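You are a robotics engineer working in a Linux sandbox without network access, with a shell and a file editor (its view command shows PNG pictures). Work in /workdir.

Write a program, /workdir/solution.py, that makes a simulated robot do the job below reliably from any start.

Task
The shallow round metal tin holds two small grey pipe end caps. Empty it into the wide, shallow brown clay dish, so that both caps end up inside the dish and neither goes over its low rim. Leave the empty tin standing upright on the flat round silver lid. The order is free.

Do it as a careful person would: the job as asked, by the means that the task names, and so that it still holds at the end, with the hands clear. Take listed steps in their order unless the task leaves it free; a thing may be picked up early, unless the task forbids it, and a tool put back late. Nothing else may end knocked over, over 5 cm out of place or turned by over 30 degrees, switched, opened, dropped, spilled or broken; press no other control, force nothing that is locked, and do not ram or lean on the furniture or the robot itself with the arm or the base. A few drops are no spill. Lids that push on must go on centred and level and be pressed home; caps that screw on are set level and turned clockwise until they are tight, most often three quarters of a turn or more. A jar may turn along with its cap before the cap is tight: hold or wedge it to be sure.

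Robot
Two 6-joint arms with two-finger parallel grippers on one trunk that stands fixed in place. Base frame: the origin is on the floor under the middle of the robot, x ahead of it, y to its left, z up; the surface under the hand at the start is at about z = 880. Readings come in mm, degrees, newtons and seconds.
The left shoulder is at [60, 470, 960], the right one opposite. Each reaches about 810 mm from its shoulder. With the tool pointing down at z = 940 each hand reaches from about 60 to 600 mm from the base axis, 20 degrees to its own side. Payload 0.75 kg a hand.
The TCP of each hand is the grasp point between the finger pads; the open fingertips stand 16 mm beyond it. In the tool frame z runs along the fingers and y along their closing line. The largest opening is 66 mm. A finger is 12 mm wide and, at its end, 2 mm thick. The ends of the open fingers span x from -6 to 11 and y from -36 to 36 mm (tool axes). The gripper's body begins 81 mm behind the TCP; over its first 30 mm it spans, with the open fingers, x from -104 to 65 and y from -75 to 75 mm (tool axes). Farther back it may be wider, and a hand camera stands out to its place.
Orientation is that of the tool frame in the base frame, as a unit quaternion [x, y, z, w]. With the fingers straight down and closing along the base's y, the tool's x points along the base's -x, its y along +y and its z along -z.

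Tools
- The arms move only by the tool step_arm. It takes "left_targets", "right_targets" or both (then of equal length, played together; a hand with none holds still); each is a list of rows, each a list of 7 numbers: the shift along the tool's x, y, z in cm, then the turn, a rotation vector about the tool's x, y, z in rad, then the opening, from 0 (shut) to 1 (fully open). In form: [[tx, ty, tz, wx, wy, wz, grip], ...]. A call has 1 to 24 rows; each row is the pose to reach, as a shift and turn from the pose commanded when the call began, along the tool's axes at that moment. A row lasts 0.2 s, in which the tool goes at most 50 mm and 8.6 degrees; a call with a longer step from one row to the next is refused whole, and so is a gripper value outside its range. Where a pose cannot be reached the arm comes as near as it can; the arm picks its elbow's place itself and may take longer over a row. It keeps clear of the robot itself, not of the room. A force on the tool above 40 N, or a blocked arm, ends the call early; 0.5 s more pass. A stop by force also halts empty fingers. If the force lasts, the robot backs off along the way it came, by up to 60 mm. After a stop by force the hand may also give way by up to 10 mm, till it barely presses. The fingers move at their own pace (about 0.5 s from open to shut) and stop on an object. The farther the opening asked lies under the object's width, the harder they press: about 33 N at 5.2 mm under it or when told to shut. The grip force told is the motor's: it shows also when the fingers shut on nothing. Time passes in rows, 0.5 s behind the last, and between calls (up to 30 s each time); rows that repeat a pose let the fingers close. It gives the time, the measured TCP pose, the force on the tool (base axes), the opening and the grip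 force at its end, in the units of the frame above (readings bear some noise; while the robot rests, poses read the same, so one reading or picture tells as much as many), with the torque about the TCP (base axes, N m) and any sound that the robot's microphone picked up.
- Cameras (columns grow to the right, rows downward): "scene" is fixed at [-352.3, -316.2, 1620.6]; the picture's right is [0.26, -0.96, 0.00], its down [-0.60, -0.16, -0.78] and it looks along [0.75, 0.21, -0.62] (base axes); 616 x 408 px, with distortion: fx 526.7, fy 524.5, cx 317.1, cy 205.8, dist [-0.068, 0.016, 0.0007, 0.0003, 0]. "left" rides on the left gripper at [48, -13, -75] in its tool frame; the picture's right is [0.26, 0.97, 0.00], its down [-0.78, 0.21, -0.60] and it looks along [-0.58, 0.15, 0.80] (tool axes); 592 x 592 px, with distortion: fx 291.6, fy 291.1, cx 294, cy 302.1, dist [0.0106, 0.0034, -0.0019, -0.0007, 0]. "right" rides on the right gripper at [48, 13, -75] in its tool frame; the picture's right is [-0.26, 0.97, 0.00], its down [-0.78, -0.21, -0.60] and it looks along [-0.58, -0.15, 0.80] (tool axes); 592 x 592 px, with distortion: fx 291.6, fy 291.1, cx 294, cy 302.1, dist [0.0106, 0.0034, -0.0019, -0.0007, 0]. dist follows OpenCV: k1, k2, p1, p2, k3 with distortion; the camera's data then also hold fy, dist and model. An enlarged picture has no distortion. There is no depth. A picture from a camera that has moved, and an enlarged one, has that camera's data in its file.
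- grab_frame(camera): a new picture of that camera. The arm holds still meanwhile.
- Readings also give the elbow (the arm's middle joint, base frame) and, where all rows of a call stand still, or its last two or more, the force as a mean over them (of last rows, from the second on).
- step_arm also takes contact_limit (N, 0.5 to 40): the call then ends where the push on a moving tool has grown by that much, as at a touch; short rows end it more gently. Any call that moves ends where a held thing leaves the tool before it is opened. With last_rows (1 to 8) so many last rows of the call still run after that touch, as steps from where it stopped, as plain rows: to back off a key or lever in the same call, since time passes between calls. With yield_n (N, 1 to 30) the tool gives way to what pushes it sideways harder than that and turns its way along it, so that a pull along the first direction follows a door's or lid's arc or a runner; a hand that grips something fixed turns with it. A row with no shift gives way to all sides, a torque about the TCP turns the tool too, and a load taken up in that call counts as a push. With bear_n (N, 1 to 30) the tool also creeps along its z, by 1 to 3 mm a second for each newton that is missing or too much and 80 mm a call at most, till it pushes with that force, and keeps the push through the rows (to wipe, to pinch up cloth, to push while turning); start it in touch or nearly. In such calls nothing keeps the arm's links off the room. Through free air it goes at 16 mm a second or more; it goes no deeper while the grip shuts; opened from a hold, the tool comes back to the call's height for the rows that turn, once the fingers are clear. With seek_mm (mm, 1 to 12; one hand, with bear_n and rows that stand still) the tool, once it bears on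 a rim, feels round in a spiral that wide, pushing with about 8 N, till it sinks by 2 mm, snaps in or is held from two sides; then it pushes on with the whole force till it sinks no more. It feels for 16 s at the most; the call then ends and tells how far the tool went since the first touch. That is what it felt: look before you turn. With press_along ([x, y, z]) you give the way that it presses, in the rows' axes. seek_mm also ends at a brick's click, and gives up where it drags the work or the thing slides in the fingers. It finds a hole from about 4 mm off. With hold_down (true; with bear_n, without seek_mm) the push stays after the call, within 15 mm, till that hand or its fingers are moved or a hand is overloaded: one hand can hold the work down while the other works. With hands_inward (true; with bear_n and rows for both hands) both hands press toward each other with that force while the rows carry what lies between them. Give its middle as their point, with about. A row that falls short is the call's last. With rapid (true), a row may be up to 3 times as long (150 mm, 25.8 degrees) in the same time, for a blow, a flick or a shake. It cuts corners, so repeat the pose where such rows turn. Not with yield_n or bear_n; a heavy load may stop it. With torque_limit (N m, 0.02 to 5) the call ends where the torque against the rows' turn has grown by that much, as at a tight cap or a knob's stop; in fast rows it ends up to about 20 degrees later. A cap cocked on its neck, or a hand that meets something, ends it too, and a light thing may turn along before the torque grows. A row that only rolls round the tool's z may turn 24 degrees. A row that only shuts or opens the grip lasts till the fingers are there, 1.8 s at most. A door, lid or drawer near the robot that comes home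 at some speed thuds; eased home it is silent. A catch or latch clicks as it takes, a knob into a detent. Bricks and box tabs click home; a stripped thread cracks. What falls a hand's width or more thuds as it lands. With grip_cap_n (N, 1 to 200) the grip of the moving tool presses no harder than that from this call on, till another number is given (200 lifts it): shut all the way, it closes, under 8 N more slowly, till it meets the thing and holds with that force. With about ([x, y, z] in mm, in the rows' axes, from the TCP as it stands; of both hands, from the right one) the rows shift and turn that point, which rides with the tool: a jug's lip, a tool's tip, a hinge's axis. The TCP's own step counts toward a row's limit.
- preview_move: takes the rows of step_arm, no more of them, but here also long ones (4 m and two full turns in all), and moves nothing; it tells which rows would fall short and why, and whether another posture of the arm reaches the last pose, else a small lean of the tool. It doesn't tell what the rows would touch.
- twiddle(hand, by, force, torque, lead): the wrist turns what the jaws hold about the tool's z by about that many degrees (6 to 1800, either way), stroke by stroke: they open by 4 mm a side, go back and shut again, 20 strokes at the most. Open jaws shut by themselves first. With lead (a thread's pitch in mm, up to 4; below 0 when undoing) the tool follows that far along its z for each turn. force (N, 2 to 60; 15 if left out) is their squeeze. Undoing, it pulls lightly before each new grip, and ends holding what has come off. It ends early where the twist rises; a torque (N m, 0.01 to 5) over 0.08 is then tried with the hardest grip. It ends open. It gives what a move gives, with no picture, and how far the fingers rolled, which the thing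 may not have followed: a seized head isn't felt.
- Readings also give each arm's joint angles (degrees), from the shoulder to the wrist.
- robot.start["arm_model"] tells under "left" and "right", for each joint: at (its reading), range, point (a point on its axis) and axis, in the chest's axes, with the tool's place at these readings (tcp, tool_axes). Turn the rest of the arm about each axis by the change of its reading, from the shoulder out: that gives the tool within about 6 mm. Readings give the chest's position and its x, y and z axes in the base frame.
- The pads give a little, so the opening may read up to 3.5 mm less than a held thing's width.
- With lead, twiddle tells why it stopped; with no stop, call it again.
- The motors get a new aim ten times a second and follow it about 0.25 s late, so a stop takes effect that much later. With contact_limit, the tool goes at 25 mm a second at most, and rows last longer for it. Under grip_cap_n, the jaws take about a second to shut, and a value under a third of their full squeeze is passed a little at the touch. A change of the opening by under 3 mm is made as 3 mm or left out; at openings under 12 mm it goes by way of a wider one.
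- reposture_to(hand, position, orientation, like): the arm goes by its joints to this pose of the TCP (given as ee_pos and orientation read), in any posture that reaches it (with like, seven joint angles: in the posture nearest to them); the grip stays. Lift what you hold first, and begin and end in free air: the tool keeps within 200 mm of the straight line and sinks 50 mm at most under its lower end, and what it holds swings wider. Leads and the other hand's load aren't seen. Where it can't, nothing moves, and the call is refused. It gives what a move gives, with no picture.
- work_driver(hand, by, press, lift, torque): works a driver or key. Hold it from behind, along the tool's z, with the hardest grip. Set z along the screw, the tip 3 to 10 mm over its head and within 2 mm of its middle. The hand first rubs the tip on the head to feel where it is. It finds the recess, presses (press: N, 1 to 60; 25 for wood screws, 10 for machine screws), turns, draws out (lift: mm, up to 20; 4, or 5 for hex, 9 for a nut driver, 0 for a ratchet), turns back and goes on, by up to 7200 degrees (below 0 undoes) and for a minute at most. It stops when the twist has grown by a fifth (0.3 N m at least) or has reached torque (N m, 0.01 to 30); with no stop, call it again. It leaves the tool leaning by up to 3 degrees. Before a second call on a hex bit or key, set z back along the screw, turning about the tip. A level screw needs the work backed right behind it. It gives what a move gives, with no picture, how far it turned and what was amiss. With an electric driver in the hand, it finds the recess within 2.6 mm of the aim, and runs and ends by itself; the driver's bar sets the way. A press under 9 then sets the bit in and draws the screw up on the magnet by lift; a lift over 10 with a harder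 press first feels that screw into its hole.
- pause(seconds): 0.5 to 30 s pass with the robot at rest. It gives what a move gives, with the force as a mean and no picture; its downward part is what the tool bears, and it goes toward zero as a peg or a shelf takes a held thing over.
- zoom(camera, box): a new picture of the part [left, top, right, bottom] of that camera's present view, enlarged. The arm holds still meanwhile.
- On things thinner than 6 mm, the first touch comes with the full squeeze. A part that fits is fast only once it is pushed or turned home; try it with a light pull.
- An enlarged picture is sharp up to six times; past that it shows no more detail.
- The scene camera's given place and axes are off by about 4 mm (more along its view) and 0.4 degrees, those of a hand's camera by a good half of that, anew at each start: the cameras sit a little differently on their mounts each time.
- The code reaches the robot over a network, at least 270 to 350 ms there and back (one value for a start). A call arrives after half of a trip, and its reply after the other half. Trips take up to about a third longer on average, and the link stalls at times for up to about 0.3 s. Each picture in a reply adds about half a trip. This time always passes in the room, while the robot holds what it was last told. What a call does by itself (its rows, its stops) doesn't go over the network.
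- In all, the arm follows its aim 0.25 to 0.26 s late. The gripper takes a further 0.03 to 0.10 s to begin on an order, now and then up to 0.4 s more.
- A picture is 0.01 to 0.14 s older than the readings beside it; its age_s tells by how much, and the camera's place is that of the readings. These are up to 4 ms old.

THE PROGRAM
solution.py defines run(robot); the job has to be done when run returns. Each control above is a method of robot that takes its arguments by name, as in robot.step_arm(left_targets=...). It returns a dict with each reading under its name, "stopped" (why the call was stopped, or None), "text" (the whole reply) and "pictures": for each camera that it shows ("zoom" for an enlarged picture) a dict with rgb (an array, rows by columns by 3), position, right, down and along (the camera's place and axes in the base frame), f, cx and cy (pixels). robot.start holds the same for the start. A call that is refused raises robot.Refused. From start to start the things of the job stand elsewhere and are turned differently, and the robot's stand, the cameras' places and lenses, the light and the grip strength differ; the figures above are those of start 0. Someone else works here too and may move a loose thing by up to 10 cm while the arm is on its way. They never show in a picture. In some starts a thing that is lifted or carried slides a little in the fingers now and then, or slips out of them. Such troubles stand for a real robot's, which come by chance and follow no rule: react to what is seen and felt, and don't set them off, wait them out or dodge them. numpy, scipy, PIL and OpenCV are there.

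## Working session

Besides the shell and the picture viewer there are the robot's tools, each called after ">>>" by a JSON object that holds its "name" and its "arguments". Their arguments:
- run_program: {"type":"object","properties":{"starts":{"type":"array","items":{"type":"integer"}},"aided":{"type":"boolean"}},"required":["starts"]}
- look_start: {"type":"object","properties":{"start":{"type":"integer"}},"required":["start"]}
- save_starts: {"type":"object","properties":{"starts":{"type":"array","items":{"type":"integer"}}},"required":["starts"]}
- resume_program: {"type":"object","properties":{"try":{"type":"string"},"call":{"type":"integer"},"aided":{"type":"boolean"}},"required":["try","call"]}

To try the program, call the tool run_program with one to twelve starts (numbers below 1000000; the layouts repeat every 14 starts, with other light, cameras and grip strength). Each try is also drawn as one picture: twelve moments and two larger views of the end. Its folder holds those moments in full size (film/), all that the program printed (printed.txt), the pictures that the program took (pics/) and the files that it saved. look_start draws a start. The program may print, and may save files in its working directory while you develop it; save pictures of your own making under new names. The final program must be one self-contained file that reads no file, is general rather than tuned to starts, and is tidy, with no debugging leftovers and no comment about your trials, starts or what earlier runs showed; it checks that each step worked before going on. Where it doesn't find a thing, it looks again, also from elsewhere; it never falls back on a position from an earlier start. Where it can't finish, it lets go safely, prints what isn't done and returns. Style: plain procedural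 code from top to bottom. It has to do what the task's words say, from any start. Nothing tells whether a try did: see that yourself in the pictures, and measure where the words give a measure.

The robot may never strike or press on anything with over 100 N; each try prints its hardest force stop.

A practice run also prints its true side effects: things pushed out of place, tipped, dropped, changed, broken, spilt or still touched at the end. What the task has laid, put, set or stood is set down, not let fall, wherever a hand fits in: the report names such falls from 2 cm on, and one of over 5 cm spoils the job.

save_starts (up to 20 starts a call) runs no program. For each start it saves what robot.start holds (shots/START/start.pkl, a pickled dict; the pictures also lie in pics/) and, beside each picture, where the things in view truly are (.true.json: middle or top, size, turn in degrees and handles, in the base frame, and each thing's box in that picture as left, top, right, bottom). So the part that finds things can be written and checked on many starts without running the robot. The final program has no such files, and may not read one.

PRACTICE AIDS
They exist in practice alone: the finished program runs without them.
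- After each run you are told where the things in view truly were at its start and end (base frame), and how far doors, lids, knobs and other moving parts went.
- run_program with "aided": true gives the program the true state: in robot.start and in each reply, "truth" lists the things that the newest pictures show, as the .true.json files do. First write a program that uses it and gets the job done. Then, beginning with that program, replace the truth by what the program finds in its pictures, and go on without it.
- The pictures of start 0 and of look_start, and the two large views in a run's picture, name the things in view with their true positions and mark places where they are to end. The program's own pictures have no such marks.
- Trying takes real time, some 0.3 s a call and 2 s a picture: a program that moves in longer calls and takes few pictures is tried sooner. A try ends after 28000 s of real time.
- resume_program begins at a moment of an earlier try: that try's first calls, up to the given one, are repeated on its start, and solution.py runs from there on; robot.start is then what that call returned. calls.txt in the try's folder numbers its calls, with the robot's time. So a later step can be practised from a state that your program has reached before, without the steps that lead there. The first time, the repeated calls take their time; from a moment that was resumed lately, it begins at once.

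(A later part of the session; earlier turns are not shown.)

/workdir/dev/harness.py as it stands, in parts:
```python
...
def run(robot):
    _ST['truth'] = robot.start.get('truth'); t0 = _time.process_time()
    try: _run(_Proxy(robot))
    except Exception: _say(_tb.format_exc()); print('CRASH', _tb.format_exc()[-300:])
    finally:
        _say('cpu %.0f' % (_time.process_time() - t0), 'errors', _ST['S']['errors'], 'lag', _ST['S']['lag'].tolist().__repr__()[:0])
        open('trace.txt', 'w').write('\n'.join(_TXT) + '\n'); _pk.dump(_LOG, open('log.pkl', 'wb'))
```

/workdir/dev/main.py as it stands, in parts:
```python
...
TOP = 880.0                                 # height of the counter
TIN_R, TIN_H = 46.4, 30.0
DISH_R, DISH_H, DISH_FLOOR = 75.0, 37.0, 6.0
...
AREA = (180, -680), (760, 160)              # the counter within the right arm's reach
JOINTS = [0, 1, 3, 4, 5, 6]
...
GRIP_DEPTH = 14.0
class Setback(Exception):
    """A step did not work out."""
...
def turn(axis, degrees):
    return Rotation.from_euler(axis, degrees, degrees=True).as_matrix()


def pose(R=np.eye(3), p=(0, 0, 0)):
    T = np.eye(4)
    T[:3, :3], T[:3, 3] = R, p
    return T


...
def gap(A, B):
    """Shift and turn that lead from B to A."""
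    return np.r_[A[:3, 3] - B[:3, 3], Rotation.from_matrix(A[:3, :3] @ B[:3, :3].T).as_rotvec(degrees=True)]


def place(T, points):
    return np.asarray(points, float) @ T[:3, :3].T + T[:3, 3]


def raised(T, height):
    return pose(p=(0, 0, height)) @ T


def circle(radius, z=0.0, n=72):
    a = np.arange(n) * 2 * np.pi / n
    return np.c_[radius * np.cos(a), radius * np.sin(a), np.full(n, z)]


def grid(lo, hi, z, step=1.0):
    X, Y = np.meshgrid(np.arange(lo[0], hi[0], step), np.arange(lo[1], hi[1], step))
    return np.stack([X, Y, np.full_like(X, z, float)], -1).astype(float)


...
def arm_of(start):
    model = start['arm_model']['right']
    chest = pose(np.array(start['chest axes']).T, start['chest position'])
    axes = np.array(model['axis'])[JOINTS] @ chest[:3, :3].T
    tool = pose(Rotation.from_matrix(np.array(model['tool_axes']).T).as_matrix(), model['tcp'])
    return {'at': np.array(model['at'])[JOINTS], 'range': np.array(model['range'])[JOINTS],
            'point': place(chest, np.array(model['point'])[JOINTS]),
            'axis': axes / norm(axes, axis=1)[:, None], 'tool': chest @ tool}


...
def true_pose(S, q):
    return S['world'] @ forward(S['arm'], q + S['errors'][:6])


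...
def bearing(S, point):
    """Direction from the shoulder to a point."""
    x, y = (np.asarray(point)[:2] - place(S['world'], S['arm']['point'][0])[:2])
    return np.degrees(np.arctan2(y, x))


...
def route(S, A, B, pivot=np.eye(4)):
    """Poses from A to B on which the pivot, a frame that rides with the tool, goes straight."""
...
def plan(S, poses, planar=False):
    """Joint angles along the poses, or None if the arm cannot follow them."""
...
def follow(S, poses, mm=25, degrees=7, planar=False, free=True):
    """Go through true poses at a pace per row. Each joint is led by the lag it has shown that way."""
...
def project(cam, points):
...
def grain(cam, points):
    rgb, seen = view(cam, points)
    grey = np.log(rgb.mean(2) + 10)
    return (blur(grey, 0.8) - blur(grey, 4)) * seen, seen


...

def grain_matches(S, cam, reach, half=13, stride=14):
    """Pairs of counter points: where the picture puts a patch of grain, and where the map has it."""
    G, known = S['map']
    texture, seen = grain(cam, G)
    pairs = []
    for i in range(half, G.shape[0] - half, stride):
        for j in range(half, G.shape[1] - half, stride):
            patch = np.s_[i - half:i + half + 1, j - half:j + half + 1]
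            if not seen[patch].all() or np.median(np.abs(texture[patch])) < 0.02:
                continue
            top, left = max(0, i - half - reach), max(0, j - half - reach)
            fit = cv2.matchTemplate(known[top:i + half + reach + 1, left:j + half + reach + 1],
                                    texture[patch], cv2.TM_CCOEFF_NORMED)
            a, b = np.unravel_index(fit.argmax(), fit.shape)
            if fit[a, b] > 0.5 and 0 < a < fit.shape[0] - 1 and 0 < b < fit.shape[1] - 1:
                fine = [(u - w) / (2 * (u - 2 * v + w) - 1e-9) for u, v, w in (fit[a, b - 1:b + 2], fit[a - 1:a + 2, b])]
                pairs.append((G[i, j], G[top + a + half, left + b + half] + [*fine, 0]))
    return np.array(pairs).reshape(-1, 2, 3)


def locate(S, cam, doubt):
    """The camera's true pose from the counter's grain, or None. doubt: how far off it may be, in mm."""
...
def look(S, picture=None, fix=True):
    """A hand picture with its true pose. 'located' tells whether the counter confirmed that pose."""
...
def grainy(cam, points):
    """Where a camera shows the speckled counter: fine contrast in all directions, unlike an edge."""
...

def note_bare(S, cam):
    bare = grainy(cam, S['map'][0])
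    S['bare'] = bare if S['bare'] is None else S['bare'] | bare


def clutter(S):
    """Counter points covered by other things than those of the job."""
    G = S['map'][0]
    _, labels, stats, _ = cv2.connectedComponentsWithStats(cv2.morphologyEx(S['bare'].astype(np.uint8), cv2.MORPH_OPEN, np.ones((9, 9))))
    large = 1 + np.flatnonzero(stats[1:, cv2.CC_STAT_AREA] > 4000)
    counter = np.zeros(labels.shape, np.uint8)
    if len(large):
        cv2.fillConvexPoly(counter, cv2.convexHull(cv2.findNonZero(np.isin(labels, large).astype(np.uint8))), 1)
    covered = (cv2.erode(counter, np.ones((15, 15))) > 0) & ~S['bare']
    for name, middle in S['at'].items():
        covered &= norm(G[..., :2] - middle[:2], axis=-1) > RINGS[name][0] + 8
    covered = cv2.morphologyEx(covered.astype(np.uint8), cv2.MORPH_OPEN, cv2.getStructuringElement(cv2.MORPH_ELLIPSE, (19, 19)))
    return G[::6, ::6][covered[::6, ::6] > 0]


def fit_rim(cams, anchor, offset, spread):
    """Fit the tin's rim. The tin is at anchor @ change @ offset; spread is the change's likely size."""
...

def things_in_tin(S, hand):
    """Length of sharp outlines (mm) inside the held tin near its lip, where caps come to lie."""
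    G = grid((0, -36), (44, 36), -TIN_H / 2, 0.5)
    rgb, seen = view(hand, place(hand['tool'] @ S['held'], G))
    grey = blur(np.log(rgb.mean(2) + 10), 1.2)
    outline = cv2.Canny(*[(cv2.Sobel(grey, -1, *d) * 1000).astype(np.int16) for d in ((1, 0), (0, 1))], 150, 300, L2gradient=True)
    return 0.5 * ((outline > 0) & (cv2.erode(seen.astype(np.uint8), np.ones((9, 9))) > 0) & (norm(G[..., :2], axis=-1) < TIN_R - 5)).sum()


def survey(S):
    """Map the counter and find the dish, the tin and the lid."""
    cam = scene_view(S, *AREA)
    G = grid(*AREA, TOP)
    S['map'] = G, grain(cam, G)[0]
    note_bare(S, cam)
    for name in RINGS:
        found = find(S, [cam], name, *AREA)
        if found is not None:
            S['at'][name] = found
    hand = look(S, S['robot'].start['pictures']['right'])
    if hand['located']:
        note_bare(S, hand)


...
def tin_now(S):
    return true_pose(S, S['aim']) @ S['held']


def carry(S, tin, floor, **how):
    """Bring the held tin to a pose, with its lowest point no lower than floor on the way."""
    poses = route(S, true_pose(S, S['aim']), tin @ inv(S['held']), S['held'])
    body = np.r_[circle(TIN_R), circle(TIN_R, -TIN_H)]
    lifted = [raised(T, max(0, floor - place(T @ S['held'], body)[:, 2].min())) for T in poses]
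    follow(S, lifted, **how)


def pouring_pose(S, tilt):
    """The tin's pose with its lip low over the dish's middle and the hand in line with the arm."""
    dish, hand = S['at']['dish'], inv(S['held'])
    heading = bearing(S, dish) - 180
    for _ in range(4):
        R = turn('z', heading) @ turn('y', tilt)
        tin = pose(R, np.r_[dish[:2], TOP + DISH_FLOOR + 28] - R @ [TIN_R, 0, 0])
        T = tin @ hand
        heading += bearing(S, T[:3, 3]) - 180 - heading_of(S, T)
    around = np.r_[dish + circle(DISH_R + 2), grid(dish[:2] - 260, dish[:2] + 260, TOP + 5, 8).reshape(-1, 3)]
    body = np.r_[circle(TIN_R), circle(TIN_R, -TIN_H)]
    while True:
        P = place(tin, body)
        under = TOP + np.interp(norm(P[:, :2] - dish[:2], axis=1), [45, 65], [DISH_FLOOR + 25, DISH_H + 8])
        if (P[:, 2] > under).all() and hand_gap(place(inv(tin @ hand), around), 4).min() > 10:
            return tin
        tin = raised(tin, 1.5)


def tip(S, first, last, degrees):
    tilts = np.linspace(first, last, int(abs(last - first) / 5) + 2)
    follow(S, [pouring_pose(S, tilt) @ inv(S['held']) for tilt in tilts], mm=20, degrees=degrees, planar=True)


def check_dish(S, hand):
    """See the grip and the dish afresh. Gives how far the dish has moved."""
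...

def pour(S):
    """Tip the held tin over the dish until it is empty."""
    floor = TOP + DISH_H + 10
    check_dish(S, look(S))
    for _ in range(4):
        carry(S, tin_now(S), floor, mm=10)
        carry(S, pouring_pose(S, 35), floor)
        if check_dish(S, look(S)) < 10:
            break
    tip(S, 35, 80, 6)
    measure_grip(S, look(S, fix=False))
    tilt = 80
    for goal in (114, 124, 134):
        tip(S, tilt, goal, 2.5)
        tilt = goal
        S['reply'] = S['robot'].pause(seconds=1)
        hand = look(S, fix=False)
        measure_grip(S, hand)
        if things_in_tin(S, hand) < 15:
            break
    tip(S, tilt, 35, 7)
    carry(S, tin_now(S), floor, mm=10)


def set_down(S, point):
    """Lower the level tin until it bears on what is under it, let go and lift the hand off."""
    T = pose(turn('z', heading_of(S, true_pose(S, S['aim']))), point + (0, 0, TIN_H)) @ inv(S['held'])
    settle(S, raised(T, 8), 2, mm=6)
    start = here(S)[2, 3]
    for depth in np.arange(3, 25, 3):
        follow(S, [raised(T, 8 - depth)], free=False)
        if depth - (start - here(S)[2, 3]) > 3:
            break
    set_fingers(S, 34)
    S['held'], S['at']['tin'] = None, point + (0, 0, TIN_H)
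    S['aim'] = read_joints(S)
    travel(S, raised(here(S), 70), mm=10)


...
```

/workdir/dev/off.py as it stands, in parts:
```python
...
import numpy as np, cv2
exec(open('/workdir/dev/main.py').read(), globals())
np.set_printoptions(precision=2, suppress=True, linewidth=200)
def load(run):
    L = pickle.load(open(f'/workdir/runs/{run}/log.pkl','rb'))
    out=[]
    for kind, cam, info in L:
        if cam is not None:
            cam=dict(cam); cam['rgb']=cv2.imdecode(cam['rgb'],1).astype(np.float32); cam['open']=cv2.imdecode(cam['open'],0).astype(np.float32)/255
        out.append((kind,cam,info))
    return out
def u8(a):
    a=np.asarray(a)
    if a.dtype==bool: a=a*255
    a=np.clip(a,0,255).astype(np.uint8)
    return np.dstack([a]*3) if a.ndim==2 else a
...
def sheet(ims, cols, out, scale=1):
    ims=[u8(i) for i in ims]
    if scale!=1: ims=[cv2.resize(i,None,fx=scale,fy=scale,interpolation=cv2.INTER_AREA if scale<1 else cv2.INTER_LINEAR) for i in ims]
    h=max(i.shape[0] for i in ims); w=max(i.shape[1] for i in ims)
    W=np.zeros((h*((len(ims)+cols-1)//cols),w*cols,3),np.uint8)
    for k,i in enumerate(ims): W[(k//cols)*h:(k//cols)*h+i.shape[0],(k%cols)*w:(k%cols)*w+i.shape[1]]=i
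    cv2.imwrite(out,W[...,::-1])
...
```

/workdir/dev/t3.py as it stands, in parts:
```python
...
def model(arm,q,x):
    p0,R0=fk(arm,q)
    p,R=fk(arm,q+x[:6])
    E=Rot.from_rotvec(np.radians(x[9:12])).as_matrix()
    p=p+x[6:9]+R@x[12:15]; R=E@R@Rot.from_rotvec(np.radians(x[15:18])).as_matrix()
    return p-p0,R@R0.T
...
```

```bash
cd /workdir && python3 - <<'EOF'
s=open('dev/main.py').read()
def rep(a,b,new):
    global s
    i=s.index(a); j=s.index(b,i); s=s[:i]+new+s[j:]
s=s.replace("""    return {'at': np.array(model['at'])[JOINTS], 'range': np.array(model['range'])[JOINTS],
""","""    limits = np.array(model['range'], float)[JOINTS]
    limits[2, 0] = 28                       # the elbow never straightens
    return {'at': np.array(model['at'])[JOINTS], 'range': limits,
""")
rep('def things_in_tin(','def survey(','')
rep('def carry(','def pouring_pose(','''def carry_route(S, tin, floor):
    """Hand poses that bring the held tin to a pose with its lowest point no lower than floor, or None."""
    body = np.r_[circle(TIN_R), circle(TIN_R, -TIN_H)]
    poses = route(S, true_pose(S, S['aim']), tin @ inv(S['held']), S['held'])
    poses = [raised(T, max(0, floor - place(T @ S['held'], body)[:, 2].min())) for T in poses]
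    inward = turn('z', bearing(S, tin[:3, 3])) @ [-1, 0, 0]
    for bow in (0, 30, 60):
        bent = [pose(p=inward * bow * np.sin(np.pi * (k + 1) / len(poses))) @ T for k, T in enumerate(poses)]
        if plan(S, bent) is not None:
            return bent
    return None


def carry(S, tin, floor, **how):
    poses = carry_route(S, tin, floor)
    if poses is None:
        raise Setback('a place is out of reach')
    follow(S, poses, **how)


''')
rep('def pour(S)','def set_down(','''def pour(S, steepest):
    """Tip the held tin over the dish and bring it back."""
    floor = TOP + DISH_H + 10
    check_dish(S, look(S))
    carry(S, tin_now(S), floor, mm=10)
    for _ in range(4):
        ready = next((tilt for tilt in (35, 45, 55, 65) if carry_route(S, pouring_pose(S, tilt), floor)), 72)
        carry(S, pouring_pose(S, ready), floor)
        if check_dish(S, look(S)) < 10:
            break
    tip(S, ready, 85, 6)
    tip(S, 85, steepest, 2.5)
    S['reply'] = S['robot'].pause(seconds=1)
    tip(S, steepest, ready + 5, 7)
    carry(S, tin_now(S), floor, mm=10)
    look(S)


''')
s=s.replace("    pour(S)\n","    pour(S, 120)\n")
rep('def grain_matches(','            patch = np.s_','''def grain_matches(S, cam, reach, half=11):
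    """Pairs of counter points: where the picture puts a patch of grain, and where the map has it."""
    G, known = S['map']
    texture, seen = grain(cam, G)
    stride = int(np.clip(np.sqrt(seen.sum()) / 24, 5, 16))
    pairs = []
    for i in range(half, G.shape[0] - half, stride):
        for j in range(half, G.shape[1] - half, stride):
''')
rep('def note_bare(','def clutter(','''def note_bare(S, cam):
    """Add the bare counter that a picture shows to the map."""
    G, known = S['map']
    new = grainy(cam, G) & ~S['bare']
    known[new] = grain(cam, G)[0][new]
    S['bare'] |= new


''')
s=s.replace("""    S['map'] = G, grain(cam, G)[0]
""","""    S['map'], S['bare'] = (G, np.zeros(G.shape[:2], np.float32)), np.zeros(G.shape[:2], bool)
""")
open('dev/main.py','w').write(s)
EOF
cd dev && cat > l1.py <<'EOF'
from off import *
import time
for run in sys.argv[1:]:
    L=load(run); G=grid(*AREA,TOP)
    S={'map':(G,np.zeros(G.shape[:2],np.float32)),'bare':np.zeros(G.shape[:2],bool)}
    note_bare(S,L[0][1]); row=[]
    for k,(kind,cam,info) in enumerate(L):
        if kind!='look': continue
        t=time.time(); T=locate(S,cam,20); t=time.time()-t
        n=len(grain_matches(S,cam,8))
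        row.append('#%d %s n%d %s %.1fs'%(k,'T' if cam['located'] else 'F',n,'-' if T is None else gap(T,cam['T'])[:3].round(1).tolist(),t))
        if T is not None and info['held'] is None: note_bare(S,dict(cam,T=T))
    print(run,' | '.join(row))
EOF
python3 l1.py 006_start4 006_start1 006_start7 006_start10
```

```text
006_start4 #1 T n270 [-0.0, 0.0, -0.0] 0.7s | #2 T n312 [-0.5, 0.0, -0.1] 0.7s | #3 T n185 [-0.0, 0.1, 0.0] 0.6s | #5 T n190 [-0.0, -0.4, 0.1] 0.6s | #6 T n95 [0.2, 0.3, 0.5] 0.4s | #7 T n52 [-0.7, -0.5, -0.3] 0.4s | #9 F n92 [-3.6, -0.0, -0.5] 0.4s | #11 F n12 - 0.3s | #12 F n1 - 0.1s | #13 F n3 - 0.1s | #14 F n5 - 0.1s | #16 T n190 [-0.0, -0.0, -0.0] 0.4s | #18 T n229 [0.5, 0.2, 0.4] 0.5s | #20 T n221 [-0.0, 0.3, 0.0] 0.5s | #21 T n201 [-0.0, -0.1, 0.0] 0.5s
006_start1 #1 T n167 [-0.0, 0.4, -0.4] 0.6s | #2 T n243 [-0.1, 0.3, -0.2] 0.6s | #3 T n141 [0.3, -0.0, 0.1] 0.5s | #5 T n212 [0.1, -0.4, 0.1] 0.5s | #6 T n162 [0.0, -0.1, -0.1] 0.5s | #7 T n85 [-0.3, 0.4, -0.6] 0.5s
006_start7 #1 T n202 [0.0, -0.1, 0.1] 0.7s | #2 T n345 [0.3, 0.5, 0.0] 0.8s | #3 T n182 [0.0, 0.0, 0.0] 0.6s | #5 T n182 [-0.3, -0.1, -0.0] 0.5s | #6 T n114 [-0.6, 0.2, -0.1] 0.5s | #7 F n38 [-1.4, -2.4, -5.1] 0.5s | #9 F n62 [-3.0, 0.1, -0.9] 0.5s | #11 F n61 [1.2, 0.9, 0.1] 0.5s | #12 F n12 - 0.1s | #13 F n11 - 0.1s | #14 F n2 - 0.1s
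006_start10 #1 T n139 [0.1, 0.1, 0.0] 0.5s | #2 T n276 [-0.0, -0.0, 0.0] 0.7s | #3 T n201 [-0.2, 0.0, -0.0] 0.6s | #5 T n200 [-0.1, 0.1, 0.1] 0.5s | #6 F n113 [-0.7, 0.5, 0.1] 0.4s | #7 F n57 [-0.6, 0.4, -0.1] 0.4s | #9 F n81 [-1.9, 1.7, 0.0] 0.5s | #11 F n84 [-0.3, 1.3, -1.0] 0.4s | #12 F n9 - 0.1s | #13 F n3 - 0.1s | #14 F n2 - 0.1s
```

```bash
cd /workdir && sed -i "s/print('CRASH', _tb.format_exc()\[-300:\])/print('CRASH', _tb.format_exc()[-70:])/" dev/harness.py && cat dev/main.py dev/harness.py > solution.py && cat > dev/tr.sh <<'EOF'
#!/bin/bash
# compact trace
grep -v "^  File\|^    [a-z~ ^]" /workdir/runs/$1/trace.txt | sed "s/\.0\b//g; s/  */ /g; s/\[ /[/g" | cut -c1-${2:-170}
EOF
chmod +x dev/tr.sh
```

```text
(no output)
```

>>> {"name": "run_program", "arguments": {"starts": [14,15,16,17,19,20,22,23], "aided": true}}

```text
start 14: the program ran to its end; ended at 103 s after 52 calls; force stops 0; side effects: none; picture: runs/007_start14/film.png
truly, at the start (base frame, mm): pipe end cap middle [367.0, -139.0, 893.0], turned -95.0 degrees; clay dish middle [410.0, -310.0, 898.0], turned -90.0 degrees; pipe end cap middle [363.0, -179.0, 893.0], turned -95.0 degrees; pad tin middle [365.0, -159.0, 895.0], turned -95.0 degrees; tin lid middle [375.0, -66.0, 882.0], turned -90.0 degrees; forty millimetre deck screw middle [316.0, -343.0, 883.0], turned -20.0 degrees; motor oil can middle [405.0, -515.0, 1047.0], turned -94.0 degrees; forty millimetre deck screw middle [268.0, -361.0, 883.0], turned -60.0 degrees; coffee maker stop button middle [621.0, -230.0, 1112.0], slid to -0.0 (shut 0.0, open 4.0); pole clamp middle [503.0, -55.0, 1059.0], turned -90.0 degrees; brew button middle [623.0, -190.0, 1112.0], slid to -0.0 (shut 0.0,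 open 4.0); forty millimetre deck screw middle [262.0, -85.0, 883.0], turned -72.0 degrees; forty millimetre deck screw middle [305.0, -80.0, 883.0], turned -5.0 degrees; rusty nipple middle [509.0, -204.0, 894.0], turned -102.0 degrees; tap spout middle [582.0, 569.0, 976.0], turned to -40.0 degrees (shut -60.0, open 60.0); corroded flat bar middle [571.0, -190.0, 912.0], turned -102.0 degrees
truly, at the end (base frame, mm): pipe end cap middle [374.0, -339.0, 893.0], turned 113.0 degrees; clay dish middle [410.0, -310.0, 898.0], turned -90.0 degrees; pipe end cap middle [367.0, -319.0, 893.0], turned 141.0 degrees; pad tin middle [377.0, -64.0, 899.0], turned -66.0 degrees; forty millimetre deck screw middle [316.0, -343.0, 883.0], turned -20.0 degrees; forty millimetre deck screw middle [268.0, -361.0, 883.0], turned -60.0 degrees; rusty nipple middle [509.0, -204.0, 894.0], turned -102.0 degrees; motor oil can middle [405.0, -515.0, 1047.0], turned -94.0 degrees; black hose middle [588.0, -346.0, 913.0]; corroded flat bar middle [571.0, -190.0, 912.0], turned -102.0 degrees; sprinkler base middle [590.0, -393.0, 931.0], turned -90.0 degrees; old pipe middle [564.0, -188.0, 892.0], turned -89.0 degrees; forty millimetre deck screw middle [305.0, -80.0, 883.0], turned -5.0 degrees; coffee maker stop button middle [621.0, -230.0, 1112.0], slid to -0.0 (shut 0.0, open 4.0); corroded pipe middle [591.0, -195.0, 891.0], turned -89.0 degrees; forty millimetre deck screw middle [262.0, -85.0, 883.0], turned -72.0 degrees
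truly, parts that move: coffee maker stop button slides from 0 (shut) to 4 (open) mm: -0 at the start, -0 to -0 on the way, -0 at the end; brew button slides from 0 (shut) to 4 (open) mm: -0 at the start, -0 to -0 on the way, -0 at the end; tap spout turns from -60 (shut) to 60 (open) degrees: -40 at the start, -40 to -40 on the way, -40 at the end

start 15: the program ran to its end; ended at 9 s after 8 calls; force stops 0; side effects: none; picture: runs/007_start15/film.png
truly, at the start (base frame, mm): pipe end cap middle [560.0, -150.0, 893.0], turned -90.0 degrees; clay dish middle [560.0, -310.0, 898.0], turned -90.0 degrees; pipe end cap middle [560.0, -190.0, 893.0], turned -90.0 degrees; pad tin middle [560.0, -170.0, 895.0], turned -90.0 degrees; tin lid middle [544.0, -63.0, 882.0], turned -1.0 degrees; duct tape middle [436.0, -7.0, 905.0], turned -90.0 degrees; forty millimetre deck screw middle [412.0, -85.0, 883.0], turned -72.0 degrees; forty millimetre deck screw middle [455.0, -80.0, 883.0], turned -5.0 degrees; forty millimetre deck screw middle [418.0, -361.0, 883.0], turned -60.0 degrees; forty millimetre deck screw middle [466.0, -343.0, 883.0], turned -20.0 degrees; drip emitter middle [596.0, 69.0, 890.0], turned -90.0 degrees; pole clamp middle [653.0, -55.0, 1059.0], turned -90.0 degrees; motor oil can middle [555.0, -515.0, 1047.0], turned -94.0 degrees
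truly, at the end (base frame, mm): pipe end cap middle [560.0, -150.0, 893.0], turned -90.0 degrees; clay dish middle [560.0, -310.0, 898.0], turned -90.0 degrees; pipe end cap middle [560.0, -190.0, 893.0], turned -90.0 degrees; pad tin middle [560.0, -170.0, 895.0], turned -90.0 degrees; tin lid middle [544.0, -63.0, 882.0], turned -1.0 degrees; duct tape middle [436.0, -7.0, 905.0], turned -90.0 degrees; forty millimetre deck screw middle [412.0, -85.0, 883.0], turned -72.0 degrees; forty millimetre deck screw middle [455.0, -80.0, 883.0], turned -5.0 degrees; forty millimetre deck screw middle [418.0, -361.0, 883.0], turned -60.0 degrees; forty millimetre deck screw middle [466.0, -343.0, 883.0], turned -20.0 degrees; drip emitter middle [596.0, 69.0, 890.0], turned -90.0 degrees; pole clamp middle [653.0, -55.0, 1059.0], turned -90.0 degrees; motor oil can middle [555.0, -515.0, 1047.0], turned -94.0 degrees; rusty nipple middle [659.0, -204.0, 894.0], turned -102.0 degrees
CRASH a place is out of reach')
<run_path>.Setback: a place is out of reach

start 16: the program ran to its end; ended at 8 s after 6 calls; force stops 0; side effects: none; picture: runs/007_start16/film.png
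truly, at the start (base frame, mm): pipe end cap middle [560.0, -150.0, 893.0], turned -90.0 degrees; clay dish middle [560.0, -310.0, 898.0], turned -90.0 degrees; pipe end cap middle [560.0, -190.0, 893.0], turned -90.0 degrees; pad tin middle [560.0, -170.0, 895.0], turned -90.0 degrees; tin lid middle [543.0, -66.0, 882.0], turned -8.0 degrees; forty millimetre deck screw middle [418.0, -361.0, 883.0], turned -60.0 degrees; forty millimetre deck screw middle [466.0, -343.0, 883.0], turned -20.0 degrees; duct tape middle [436.0, -7.0, 905.0], turned -90.0 degrees; tap spout middle [732.0, 569.0, 976.0], turned to -40.0 degrees (shut -60.0, open 60.0); pole clamp middle [653.0, -55.0, 1059.0], turned -90.0 degrees; motor oil can middle [555.0, -515.0, 1047.0], turned -94.0 degrees; rusty nipple middle [659.0, -204.0, 894.0], turned -102.0 degrees; tap lever middle [826.0, 472.0, 998.0], turned to -0.0 degrees (shut 0.0, open 30.0)
truly, at the end (base frame, mm): pipe end cap middle [560.0, -150.0, 893.0], turned -90.0 degrees; clay dish middle [560.0, -310.0, 898.0], turned -90.0 degrees; pipe end cap middle [560.0, -190.0, 893.0], turned -90.0 degrees; pad tin middle [560.0, -170.0, 895.0], turned -90.0 degrees; tin lid middle [543.0, -66.0, 882.0], turned -8.0 degrees; forty millimetre deck screw middle [412.0, -85.0, 883.0], turned -72.0 degrees; forty millimetre deck screw middle [455.0, -80.0, 883.0], turned -5.0 degrees; forty millimetre deck screw middle [418.0, -361.0, 883.0], turned -60.0 degrees; duct tape middle [436.0, -7.0, 905.0], turned -90.0 degrees; forty millimetre deck screw middle [466.0, -343.0, 883.0], turned -20.0 degrees; tap spout middle [732.0, 569.0, 976.0], turned to -40.0 degrees (shut -60.0, open 60.0); pole clamp middle [653.0, -55.0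, 1059.0], turned -90.0 degrees; motor oil can middle [555.0, -515.0, 1047.0], turned -94.0 degrees; rusty nipple middle [659.0, -204.0, 894.0], turned -102.0 degrees; tap lever middle [826.0, 472.0, 998.0], turned to -0.0 degrees (shut 0.0, open 30.0)
truly, parts that move: tap spout turns from -60 (shut) to 60 (open) degrees: -40 at the start, -40 to -40 on the way, -40 at the end; tap lever turns from 0 (shut) to 30 (open) degrees: -0 at the start, -0 to -0 on the way, -0 at the end
CRASH a place is out of reach')
<run_path>.Setback: a place is out of reach

start 17: the program ran to its end; ended at 105 s after 54 calls; force stops 0; side effects: none; picture: runs/007_start17/film.png
truly, at the start (base frame, mm): pipe end cap middle [480.0, -142.0, 893.0], turned -98.0 degrees; clay dish middle [510.0, -310.0, 898.0], turned -90.0 degrees; pipe end cap middle [474.0, -182.0, 893.0], turned -98.0 degrees; pad tin middle [477.0, -162.0, 895.0], turned -98.0 degrees; tin lid middle [475.0, -66.0, 882.0], turned -90.0 degrees; duct tape middle [386.0, -7.0, 905.0], turned -90.0 degrees; forty millimetre deck screw middle [362.0, -85.0, 883.0], turned -72.0 degrees; forty millimetre deck screw middle [405.0, -80.0, 883.0], turned -5.0 degrees; forty millimetre deck screw middle [368.0, -361.0, 883.0], turned -60.0 degrees; forty millimetre deck screw middle [416.0, -343.0, 883.0], turned -20.0 degrees; drip emitter middle [546.0, 69.0, 890.0], turned -90.0 degrees; pole clamp middle [603.0, -55.0, 1059.0], turned -90.0 degrees; motor oil can middle [505.0, -515.0, 1047.0], turned -94.0 degrees; rusty nipple middle [609.0, -204.0, 894.0], turned -102.0 degrees; coffee maker stop button middle [721.0, -230.0, 1112.0], slid to -0.0 (shut 0.0, open 4.0); brew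 button middle [723.0, -190.0, 1112.0], slid to -0.0 (shut 0.0, open 4.0)
truly, at the end (base frame, mm): pipe end cap middle [491.0, -331.0, 893.0], turned 27.0 degrees; clay dish middle [510.0, -310.0, 898.0], turned -90.0 degrees; pipe end cap middle [462.0, -292.0, 895.0], turned -99.0 degrees; pad tin middle [477.0, -63.0, 899.0], turned -52.0 degrees; tin lid middle [475.0, -66.0, 882.0], turned -90.0 degrees; forty millimetre deck screw middle [416.0, -343.0, 883.0], turned -20.0 degrees; forty millimetre deck screw middle [368.0, -361.0, 883.0], turned -60.0 degrees; rusty nipple middle [609.0, -204.0, 894.0], turned -102.0 degrees; duct tape middle [386.0, -7.0, 905.0], turned -90.0 degrees; motor oil can middle [505.0, -515.0, 1047.0], turned -94.0 degrees; black hose middle [688.0, -346.0, 913.0]; corroded flat bar middle [671.0, -190.0, 912.0], turned -102.0 degrees; old pipe middle [664.0, -188.0, 892.0], turned -89.0 degrees; sprinkler base middle [690.0, -393.0, 931.0], turned -90.0 degrees; coffee maker stop button middle [721.0, -230.0, 1112.0], slid to -0.0 (shut 0.0, open 4.0); forty millimetre deck screw middle [362.0, -85.0, 883.0], turned -72.0 degrees
truly, parts that move: coffee maker stop button slides from 0 (shut) to 4 (open) mm: -0 at the start, -0 to -0 on the way, -0 at the end; brew button slides from 0 (shut) to 4 (open) mm: -0 at the start, -0 to -0 on the way, -0 at the end

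start 19: the program ran to its end; ended at 100 s after 51 calls; force stops 0; side effects: none; picture: runs/007_start19/film.png
truly, at the start (base frame, mm): pipe end cap middle [460.0, -200.0, 893.0], turned -90.0 degrees; clay dish middle [460.0, -360.0, 898.0], turned -90.0 degrees; pipe end cap middle [460.0, -240.0, 893.0], turned -90.0 degrees; pad tin middle [460.0, -220.0, 895.0], turned -90.0 degrees; tin lid middle [439.0, -61.0, 882.0], turned 180.0 degrees; motor oil can middle [455.0, -565.0, 1047.0], turned -94.0 degrees; forty millimetre deck screw middle [366.0, -393.0, 883.0], turned -20.0 degrees; forty millimetre deck screw middle [318.0, -411.0, 883.0], turned -60.0 degrees; tap spout middle [632.0, 519.0, 976.0], turned to -40.0 degrees (shut -60.0, open 60.0); rusty nipple middle [559.0, -254.0, 894.0], turned -102.0 degrees; coffee maker stop button middle [671.0, -280.0, 1112.0], slid to -0.0 (shut 0.0, open 4.0); black hose middle [638.0, -396.0, 913.0]; sprinkler base middle [640.0, -443.0, 931.0], turned -90.0 degrees; tap lever middle [726.0, 422.0, 998.0], turned to -0.0 degrees (shut 0.0, open 30.0); brew button middle [673.0, -240.0, 1112.0], slid to -0.0 (shut 0.0, open 4.0); forty millimetre deck screw middle [312.0, -135.0, 883.0], turned -72.0 degrees
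truly, at the end (base frame, mm): pipe end cap middle [432.0, -372.0, 893.0], turned -18.0 degrees; clay dish middle [460.0, -360.0, 898.0], turned -90.0 degrees; pipe end cap middle [420.0, -391.0, 895.0], turned -58.0 degrees; pad tin middle [441.0, -64.0, 899.0], turned -23.0 degrees; forty millimetre deck screw middle [366.0, -393.0, 883.0], turned -20.0 degrees; forty millimetre deck screw middle [318.0, -411.0, 883.0], turned -60.0 degrees; rusty nipple middle [559.0, -254.0, 894.0], turned -102.0 degrees; motor oil can middle [455.0, -565.0, 1047.0], turned -94.0 degrees; black hose middle [638.0, -396.0, 913.0]; corroded flat bar middle [621.0, -240.0, 912.0], turned -102.0 degrees; old pipe middle [614.0, -238.0, 892.0], turned -89.0 degrees; sprinkler base middle [640.0, -443.0, 931.0], turned -90.0 degrees; coffee maker stop button middle [671.0, -280.0, 1112.0], slid to -0.0 (shut 0.0, open 4.0); corroded pipe middle [641.0, -245.0, 891.0], turned -89.0 degrees; forty millimetre deck screw middle [355.0, -130.0, 883.0], turned -5.0 degrees; tap spout middle [632.0, 519.0, 976.0], turned to -40.0 degrees (shut -60.0, open 60.0)
truly, parts that move: tap spout turns from -60 (shut) to 60 (open) degrees: -40 at the start, -40 to -40 on the way, -40 at the end; coffee maker stop button slides from 0 (shut) to 4 (open) mm: -0 at the start, -0 to -0 on the way, -0 at the end; tap lever turns from 0 (shut) to 30 (open) degrees: -0 at the start, -0 to -0 on the way, -0 at the end; brew button slides from 0 (shut) to 4 (open) mm: -0 at the start, -0 to -0 on the way, -0 at the end

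start 20: the program ran to its end; ended at 98 s after 52 calls; force stops 0; side effects: none; picture: runs/007_start20/film.png
truly, at the start (base frame, mm): pipe end cap middle [339.0, -200.0, 893.0], turned -92.0 degrees; clay dish middle [410.0, -360.0, 898.0], turned -90.0 degrees; pipe end cap middle [337.0, -240.0, 893.0], turned -92.0 degrees; pad tin middle [338.0, -220.0, 895.0], turned -92.0 degrees; tin lid middle [375.0, -116.0, 882.0], turned -90.0 degrees; tap spout middle [582.0, 519.0, 976.0], turned to -40.0 degrees (shut -60.0, open 60.0); forty millimetre deck screw middle [316.0, -393.0, 883.0], turned -20.0 degrees; forty millimetre deck screw middle [268.0, -411.0, 883.0], turned -60.0 degrees; motor oil can middle [405.0, -565.0, 1047.0], turned -94.0 degrees; tap lever middle [676.0, 422.0, 998.0], turned to -0.0 degrees (shut 0.0, open 30.0); forty millimetre deck screw middle [262.0, -135.0, 883.0], turned -72.0 degrees; forty millimetre deck screw middle [305.0, -130.0, 883.0], turned -5.0 degrees; rusty nipple middle [509.0, -254.0, 894.0], turned -102.0 degrees; pole clamp middle [503.0, -105.0, 1059.0], turned -90.0 degrees; duct tape middle [286.0, -57.0, 905.0], turned -90.0 degrees; coffee maker stop button middle [621.0, -280.0, 1112.0], slid to -0.0 (shut 0.0, open 4.0)
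truly, at the end (base frame, mm): pipe end cap middle [378.0, -395.0, 893.0], turned -159.0 degrees; clay dish middle [410.0, -360.0, 898.0], turned -90.0 degrees; pipe end cap middle [375.0, -360.0, 893.0], turned 76.0 degrees; pad tin middle [375.0, -118.0, 899.0], turned -35.0 degrees; forty millimetre deck screw middle [316.0, -393.0, 883.0], turned -20.0 degrees; rusty nipple middle [509.0, -254.0, 894.0], turned -102.0 degrees; motor oil can middle [405.0, -565.0, 1047.0], turned -94.0 degrees; tap spout middle [582.0, 519.0, 976.0], turned to -40.0 degrees (shut -60.0, open 60.0); black hose middle [588.0, -396.0, 913.0]; corroded flat bar middle [571.0, -240.0, 912.0], turned -102.0 degrees; old pipe middle [564.0, -238.0, 892.0], turned -89.0 degrees; sprinkler base middle [590.0, -443.0, 931.0], turned -90.0 degrees; coffee maker stop button middle [621.0, -280.0, 1112.0], slid to -0.0 (shut 0.0, open 4.0); corroded pipe middle [591.0, -245.0, 891.0], turned -89.0 degrees; forty millimetre deck screw middle [305.0, -130.0, 883.0], turned -5.0 degrees; brew button middle [623.0, -240.0, 1112.0], slid to -0.0 (shut 0.0, open 4.0)
truly, parts that move: tap spout turns from -60 (shut) to 60 (open) degrees: -40 at the start, -40 to -40 on the way, -40 at the end; tap lever turns from 0 (shut) to 30 (open) degrees: -0 at the start, -0 to -0 on the way, -0 at the end; coffee maker stop button slides from 0 (shut) to 4 (open) mm: -0 at the start, -0 to -0 on the way, -0 at the end; brew button slides from 0 (shut) to 4 (open) mm: -0 at the start, -0 to -0 on the way, -0 at the end

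start 22: the program ran to its end; ended at 94 s after 49 calls; force stops 0; side effects: none; picture: runs/007_start22/film.png
truly, at the start (base frame, mm): pipe end cap middle [460.0, -150.0, 893.0], turned -90.0 degrees; clay dish middle [460.0, -310.0, 898.0], turned -90.0 degrees; pipe end cap middle [460.0, -190.0, 893.0], turned -90.0 degrees; pad tin middle [460.0, -170.0, 895.0], turned -90.0 degrees; tin lid middle [441.0, -9.0, 882.0], turned -179.0 degrees; motor oil can middle [455.0, -515.0, 1047.0], turned -94.0 degrees; forty millimetre deck screw middle [318.0, -361.0, 883.0], turned -60.0 degrees; forty millimetre deck screw middle [366.0, -343.0, 883.0], turned -20.0 degrees; coffee maker stop button middle [671.0, -230.0, 1112.0], slid to -0.0 (shut 0.0, open 4.0); tap spout middle [632.0, 569.0, 976.0], turned to -40.0 degrees (shut -60.0, open 60.0); forty millimetre deck screw middle [312.0, -85.0, 883.0], turned -72.0 degrees; brew button middle [673.0, -190.0, 1112.0], slid to -0.0 (shut 0.0, open 4.0); forty millimetre deck screw middle [355.0, -80.0, 883.0], turned -5.0 degrees; rusty nipple middle [559.0, -204.0, 894.0], turned -102.0 degrees; pole clamp middle [553.0, -55.0, 1059.0], turned -90.0 degrees; black hose middle [638.0, -346.0, 913.0]
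truly, at the end (base frame, mm): pipe end cap middle [460.0, -359.0, 895.0], turned -13.0 degrees; clay dish middle [460.0, -310.0, 898.0], turned -90.0 degrees; pipe end cap middle [422.0, -342.0, 895.0], turned -51.0 degrees; pad tin middle [441.0, -8.0, 899.0], turned -30.0 degrees; forty millimetre deck screw middle [366.0, -343.0, 883.0], turned -20.0 degrees; forty millimetre deck screw middle [318.0, -361.0, 883.0], turned -60.0 degrees; rusty nipple middle [559.0, -204.0, 894.0], turned -102.0 degrees; motor oil can middle [455.0, -515.0, 1047.0], turned -94.0 degrees; black hose middle [638.0, -346.0, 913.0]; corroded flat bar middle [621.0, -190.0, 912.0], turned -102.0 degrees; sprinkler base middle [640.0, -393.0, 931.0], turned -90.0 degrees; old pipe middle [614.0, -188.0, 892.0], turned -89.0 degrees; coffee maker stop button middle [671.0, -230.0, 1112.0], slid to -0.0 (shut 0.0, open 4.0); corroded pipe middle [641.0, -195.0, 891.0], turned -89.0 degrees; forty millimetre deck screw middle [355.0, -80.0, 883.0], turned -5.0 degrees; brew button middle [673.0, -190.0, 1112.0], slid to -0.0 (shut 0.0, open 4.0)
truly, parts that move: coffee maker stop button slides from 0 (shut) to 4 (open) mm: -0 at the start, -0 to -0 on the way, -0 at the end; tap spout turns from -60 (shut) to 60 (open) degrees: -40 at the start, -40 to -40 on the way, -40 at the end; brew button slides from 0 (shut) to 4 (open) mm: -0 at the start, -0 to -0 on the way, -0 at the end

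start 23: the program ran to its end; ended at 13 s after 10 calls; force stops 0; side effects: none; picture: runs/007_start23/film.png
truly, at the start (base frame, mm): pipe end cap middle [482.0, -142.0, 893.0], turned -79.0 degrees; clay dish middle [510.0, -310.0, 898.0], turned -90.0 degrees; pipe end cap middle [490.0, -182.0, 893.0], turned -79.0 degrees; pad tin middle [486.0, -162.0, 895.0], turned -79.0 degrees; tin lid middle [494.0, -37.0, 882.0], turned 172.0 degrees; forty millimetre deck screw middle [368.0, -361.0, 883.0], turned -60.0 degrees; forty millimetre deck screw middle [416.0, -343.0, 883.0], turned -20.0 degrees; motor oil can middle [505.0, -515.0, 1047.0], turned -94.0 degrees; forty millimetre deck screw middle [362.0, -85.0, 883.0], turned -72.0 degrees; forty millimetre deck screw middle [405.0, -80.0, 883.0], turned -5.0 degrees; duct tape middle [386.0, -7.0, 905.0], turned -90.0 degrees; pole clamp middle [603.0, -55.0, 1059.0], turned -90.0 degrees; rusty nipple middle [609.0, -204.0, 894.0], turned -102.0 degrees; coffee maker stop button middle [721.0, -230.0, 1112.0], slid to -0.0 (shut 0.0, open 4.0); tap spout middle [682.0, 569.0, 976.0], turned to -40.0 degrees (shut -60.0, open 60.0); brew button middle [723.0, -190.0, 1112.0], slid to -0.0 (shut 0.0, open 4.0)
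truly, at the end (base frame, mm): pipe end cap middle [482.0, -142.0, 893.0], turned -79.0 degrees; clay dish middle [510.0, -310.0, 898.0], turned -90.0 degrees; pipe end cap middle [490.0, -182.0, 893.0], turned -79.0 degrees; pad tin middle [486.0, -162.0, 895.0], turned -79.0 degrees; tin lid middle [494.0, -37.0, 882.0], turned 172.0 degrees; forty millimetre deck screw middle [362.0, -85.0, 883.0], turned -72.0 degrees; forty millimetre deck screw middle [405.0, -80.0, 883.0], turned -5.0 degrees; duct tape middle [386.0, -7.0, 905.0], turned -90.0 degrees; forty millimetre deck screw middle [368.0, -361.0, 883.0], turned -60.0 degrees; forty millimetre deck screw middle [416.0, -343.0, 883.0], turned -20.0 degrees; pole clamp middle [603.0, -55.0, 1059.0], turned -90.0 degrees; motor oil can middle [505.0, -515.0, 1047.0], turned -94.0 degrees; rusty nipple middle [609.0, -204.0, 894.0], turned -102.0 degrees; coffee maker stop button middle [721.0, -230.0, 1112.0], slid to -0.0 (shut 0.0, open 4.0); brew button middle [723.0, -190.0, 1112.0], slid to -0.0 (shut 0.0, open 4.0); tap spout middle [682.0, 569.0, 976.0], turned to -40.0 degrees (shut -60.0, open 60.0)
truly, parts that move: coffee maker stop button slides from 0 (shut) to 4 (open) mm: -0 at the start, -0 to -0 on the way, -0 at the end; tap spout turns from -60 (shut) to 60 (open) degrees: -40 at the start, -40 to -40 on the way, -40 at the end; brew button slides from 0 (shut) to 4 (open) mm: -0 at the start, -0 to -0 on the way, -0 at the end
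CRASH a place is out of reach')
<run_path>.Setback: a place is out of reach
```

```bash
cd /workdir
for s in 15 16 23; do dev/tr.sh 007_start$s | tail -5; done; grep -h "held\|look" runs/007_start{14,17,19,20,22}/trace.txt | sed "s/\[('cap.*('tin'/('tin'/" | grep -c False; for s in 14 17 19 20 22; do echo; grep "held\|stance" runs/007_start$s/trace.txt | tr -d '\n' | sed 's/  */ /g'; done
```

```text
 look #2 True [('cap', [560, -150, 893], 0), ('cap', [560, -190, 893], 0), ('tin', [560, -170, 895], 0)]
Traceback (most recent call last):
<run_path>.Setback: a place is out of reach

cpu 6 errors [-0.2 -0.3 -0.1 -0.3 2.2 -1.2 3. -13.8 1.1 0.1 0.1 0.1 -0.2 0.2 -0.5 0. 0. -0. ] lag 
 look #2 True [('cap', [560, -150, 893], 0), ('cap', [560, -190, 893], 0), ('tin', [560, -170, 895], 0)]
Traceback (most recent call last):
<run_path>.Setback: a place is out of reach

cpu 5 errors [0.5 -0.1 -0.2 -2.6 -0.9 -1.6 -4.5 12. 0.4 -0.1 -0.1 -0. 0.2 -0. -0.8 -0. -0. -0. ] lag 
 look #2 True [('cap', [482, -142, 893], 0), ('cap', [490, -182, 893], 0), ('tin', [486, -162, 895], 0)]
Traceback (most recent call last):
<run_path>.Setback: a place is out of reach

cpu 7 errors [-0. 0. 0.1 0.3 1.2 -1.8 1.7 -1.9 0.8 0. 0.1 0. -0. 0.1 -0.5 -0. -0. -0. ] lag 
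4

 stance -5 lean 40 held True [ 4.1 -0.1 4.8 4.8 4.5 -0.2] held True [ 4.2 -0.8 0.1 4. -11.1 0.4] stance 36 lean 29 held True [ 1.8 -1. -0.1 3.7 -13. 0.4] held True [ 1.7 -1. -2.1 2.2 -14.3 0.3]
 stance -14 lean 40 held True [-3.9 -1.6 -1.9 -0.6 -1.2 -0. ] held True [-1.5 -2.5 -0.1 0. 3. -0. ] stance 29 lean 43 held True [-4.2 -3.3 -1.4 2.5 -1. 0. ] held True [-5.2 -4.5 -1. 1.5 -2.6 0. ]
 stance -38 lean 40 held True [ 1. -0.4 -0.9 0.7 3.1 -0. ] held True [-1.4 -2.4 0.2 1.6 -1.4 0. ] stance 27 lean 39 held True [-1.7 -1.5 0.2 1. -0. 0. ] held True [-2.3 -1.5 1.1 -0.1 -0.3 -0. ]
 stance -18 lean 40 held True [-0.8 0.6 0.3 0.7 -1.3 0. ] held True [-1.6 -2.5 0.4 4.9 -1.6 0.1] stance 33 lean 39 held True [-0. -1.2 1.9 3.9 2.6 -0.1] held True [ -3.5 1.3 -13.4 -9.7 6.1 0.5]
 stance -39 lean 40 held True [-3.3 -1.8 2.4 -0.7 0.1 0. ] held True [-3.4 -2.5 3.1 -1. -1.4 -0. ] stance 20 lean 39 held True [ -2.3 -2.5 -6.3 -2.9 -15.1 -0.4] held True [-3.4 -3.4 -0.3 4. -5. 0.2]
```

```bash
cd /workdir/dev && grep -h "rim" ../runs/007_start{14,17,20,22}/trace.txt | sed 's/  */ /g' && cat > v5.py <<'EOF'
from off import *
def draw(cam,T,col):
    im=cam['rgb']
    for p in project(cam,place(T,circle(TIN_R,0,40))):
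        if np.isfinite(p).all(): cv2.circle(im,tuple(int(round(v)) for v in p),1,col,-1)
def crop(cam,p,half):
    c=project(cam,p[None])[0].astype(int)
    return cv2.resize(cv2.getRectSubPix(u8(cam['rgb']),(2*half,2*half),tuple(map(float,c))),(400,400))
def cases(run):
    L=load(run)
    for k,(kind,cam,info) in enumerate(L[:-1]):
        if kind=='look' and info['held'] is not None and L[k+1][0]=='scene': yield k,cam,L[k+1][1],info
if __name__=='__main__':
    ims=[]
    for run,js in (('007_start20',(2,3)),('007_start22',(2,3)),('007_start14',(0,1))):
        for j,(k,hand,scene,info) in enumerate(cases(run)):
            if j not in js: continue
            pinch = pose(p=(0, -TIN_R, -GRIP_DEPTH / 2))
            T,sc=fit_rim([hand,scene],hand['tool']@info['held']@pinch,inv(pinch),[0,1,3,7,7,7])
            for c in (hand,scene):
                draw(c,hand['tool']@info['held'],(0,255,0)); draw(c,T,(255,0,0))
            ims+=[crop(hand,T[:3,3],200),crop(scene,T[:3,3],130)]
    sheet(ims,4,'/tmp/a.png')
EOF
python3 v5.py
```

```text
 rim [0.38, -0.02] mid [ 377.7 -149.3 943.4] tilt 6.4 [('tin', [367.0, -159.0, 942.0], 6)]
 rim [0.46, 0.04] mid [ 460. -278.4 960.7] tilt 19.6 [('tin', [452.0, -280.0, 963.0], 18)]
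 rim [0.42, 0.41] mid [ 307.9 -116.6 955.7] tilt 2.0 [('tin', [299.0, -125.0, 956.0], 2)]
 rim [0.42, 0.43] mid [388.2 -55.5 918.6] tilt 2.2 [('tin', [378.0, -65.0, 919.0], 3)]
 rim [0.35, 0.25] mid [ 473.6 -155.9 933.3] tilt 0.9 [('tin', [472.0, -165.0, 937.0], 1)]
 rim [0.43, 0.61] mid [ 551.6 -285.1 961.1] tilt 39.1 [('tin', [551.0, -293.0, 963.0], 36)]
 rim [0.42, 0.44] mid [ 392.7 -103.5 954.9] tilt 5.4 [('tin', [392.0, -111.0, 957.0], 5)]
 rim [0.4, 0.4] mid [478.1 -60.6 924. ] tilt 2.2 [('tin', [477.0, -66.0, 924.0], 2)]
 rim [0.36, 0.21] mid [ 333.8 -217.1 937.3] tilt 1.5 [('tin', [337.0, -221.0, 941.0], 4)]
 rim [0.41, 0.62] mid [ 445.1 -336. 964.6] tilt 34.6 [('tin', [451.0, -337.0, 967.0], 35)]
 rim [0.41, 0.41] mid [ 282.6 -168.5 962.2] tilt 3.0 [('tin', [289.0, -173.0, 965.0], 1)]
 rim [0.24, 0.5] mid [ 368.4 -119.2 905. ] tilt 13.9 [('tin', [376.0, -119.0, 922.0], 3)]
 rim [0.43, 0.46] mid [ 456.3 -168.2 936.7] tilt 1.1 [('tin', [456.0, -171.0, 937.0], 2)]
 rim [0.41, 0.54] mid [ 499.1 -285.3 966.7] tilt 33.7 [('tin', [500.0, -286.0, 966.0], 33)]
 rim [0.26, 0.64] mid [355.4 -35.9 948.8] tilt 13.8 [('tin', [352.0, -39.0, 957.0], 4)]
 rim [0.38, 0.41] mid [440.1 -4.2 927.2] tilt 11.9 [('tin', [441.0, -7.0, 929.0], 14)]
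```

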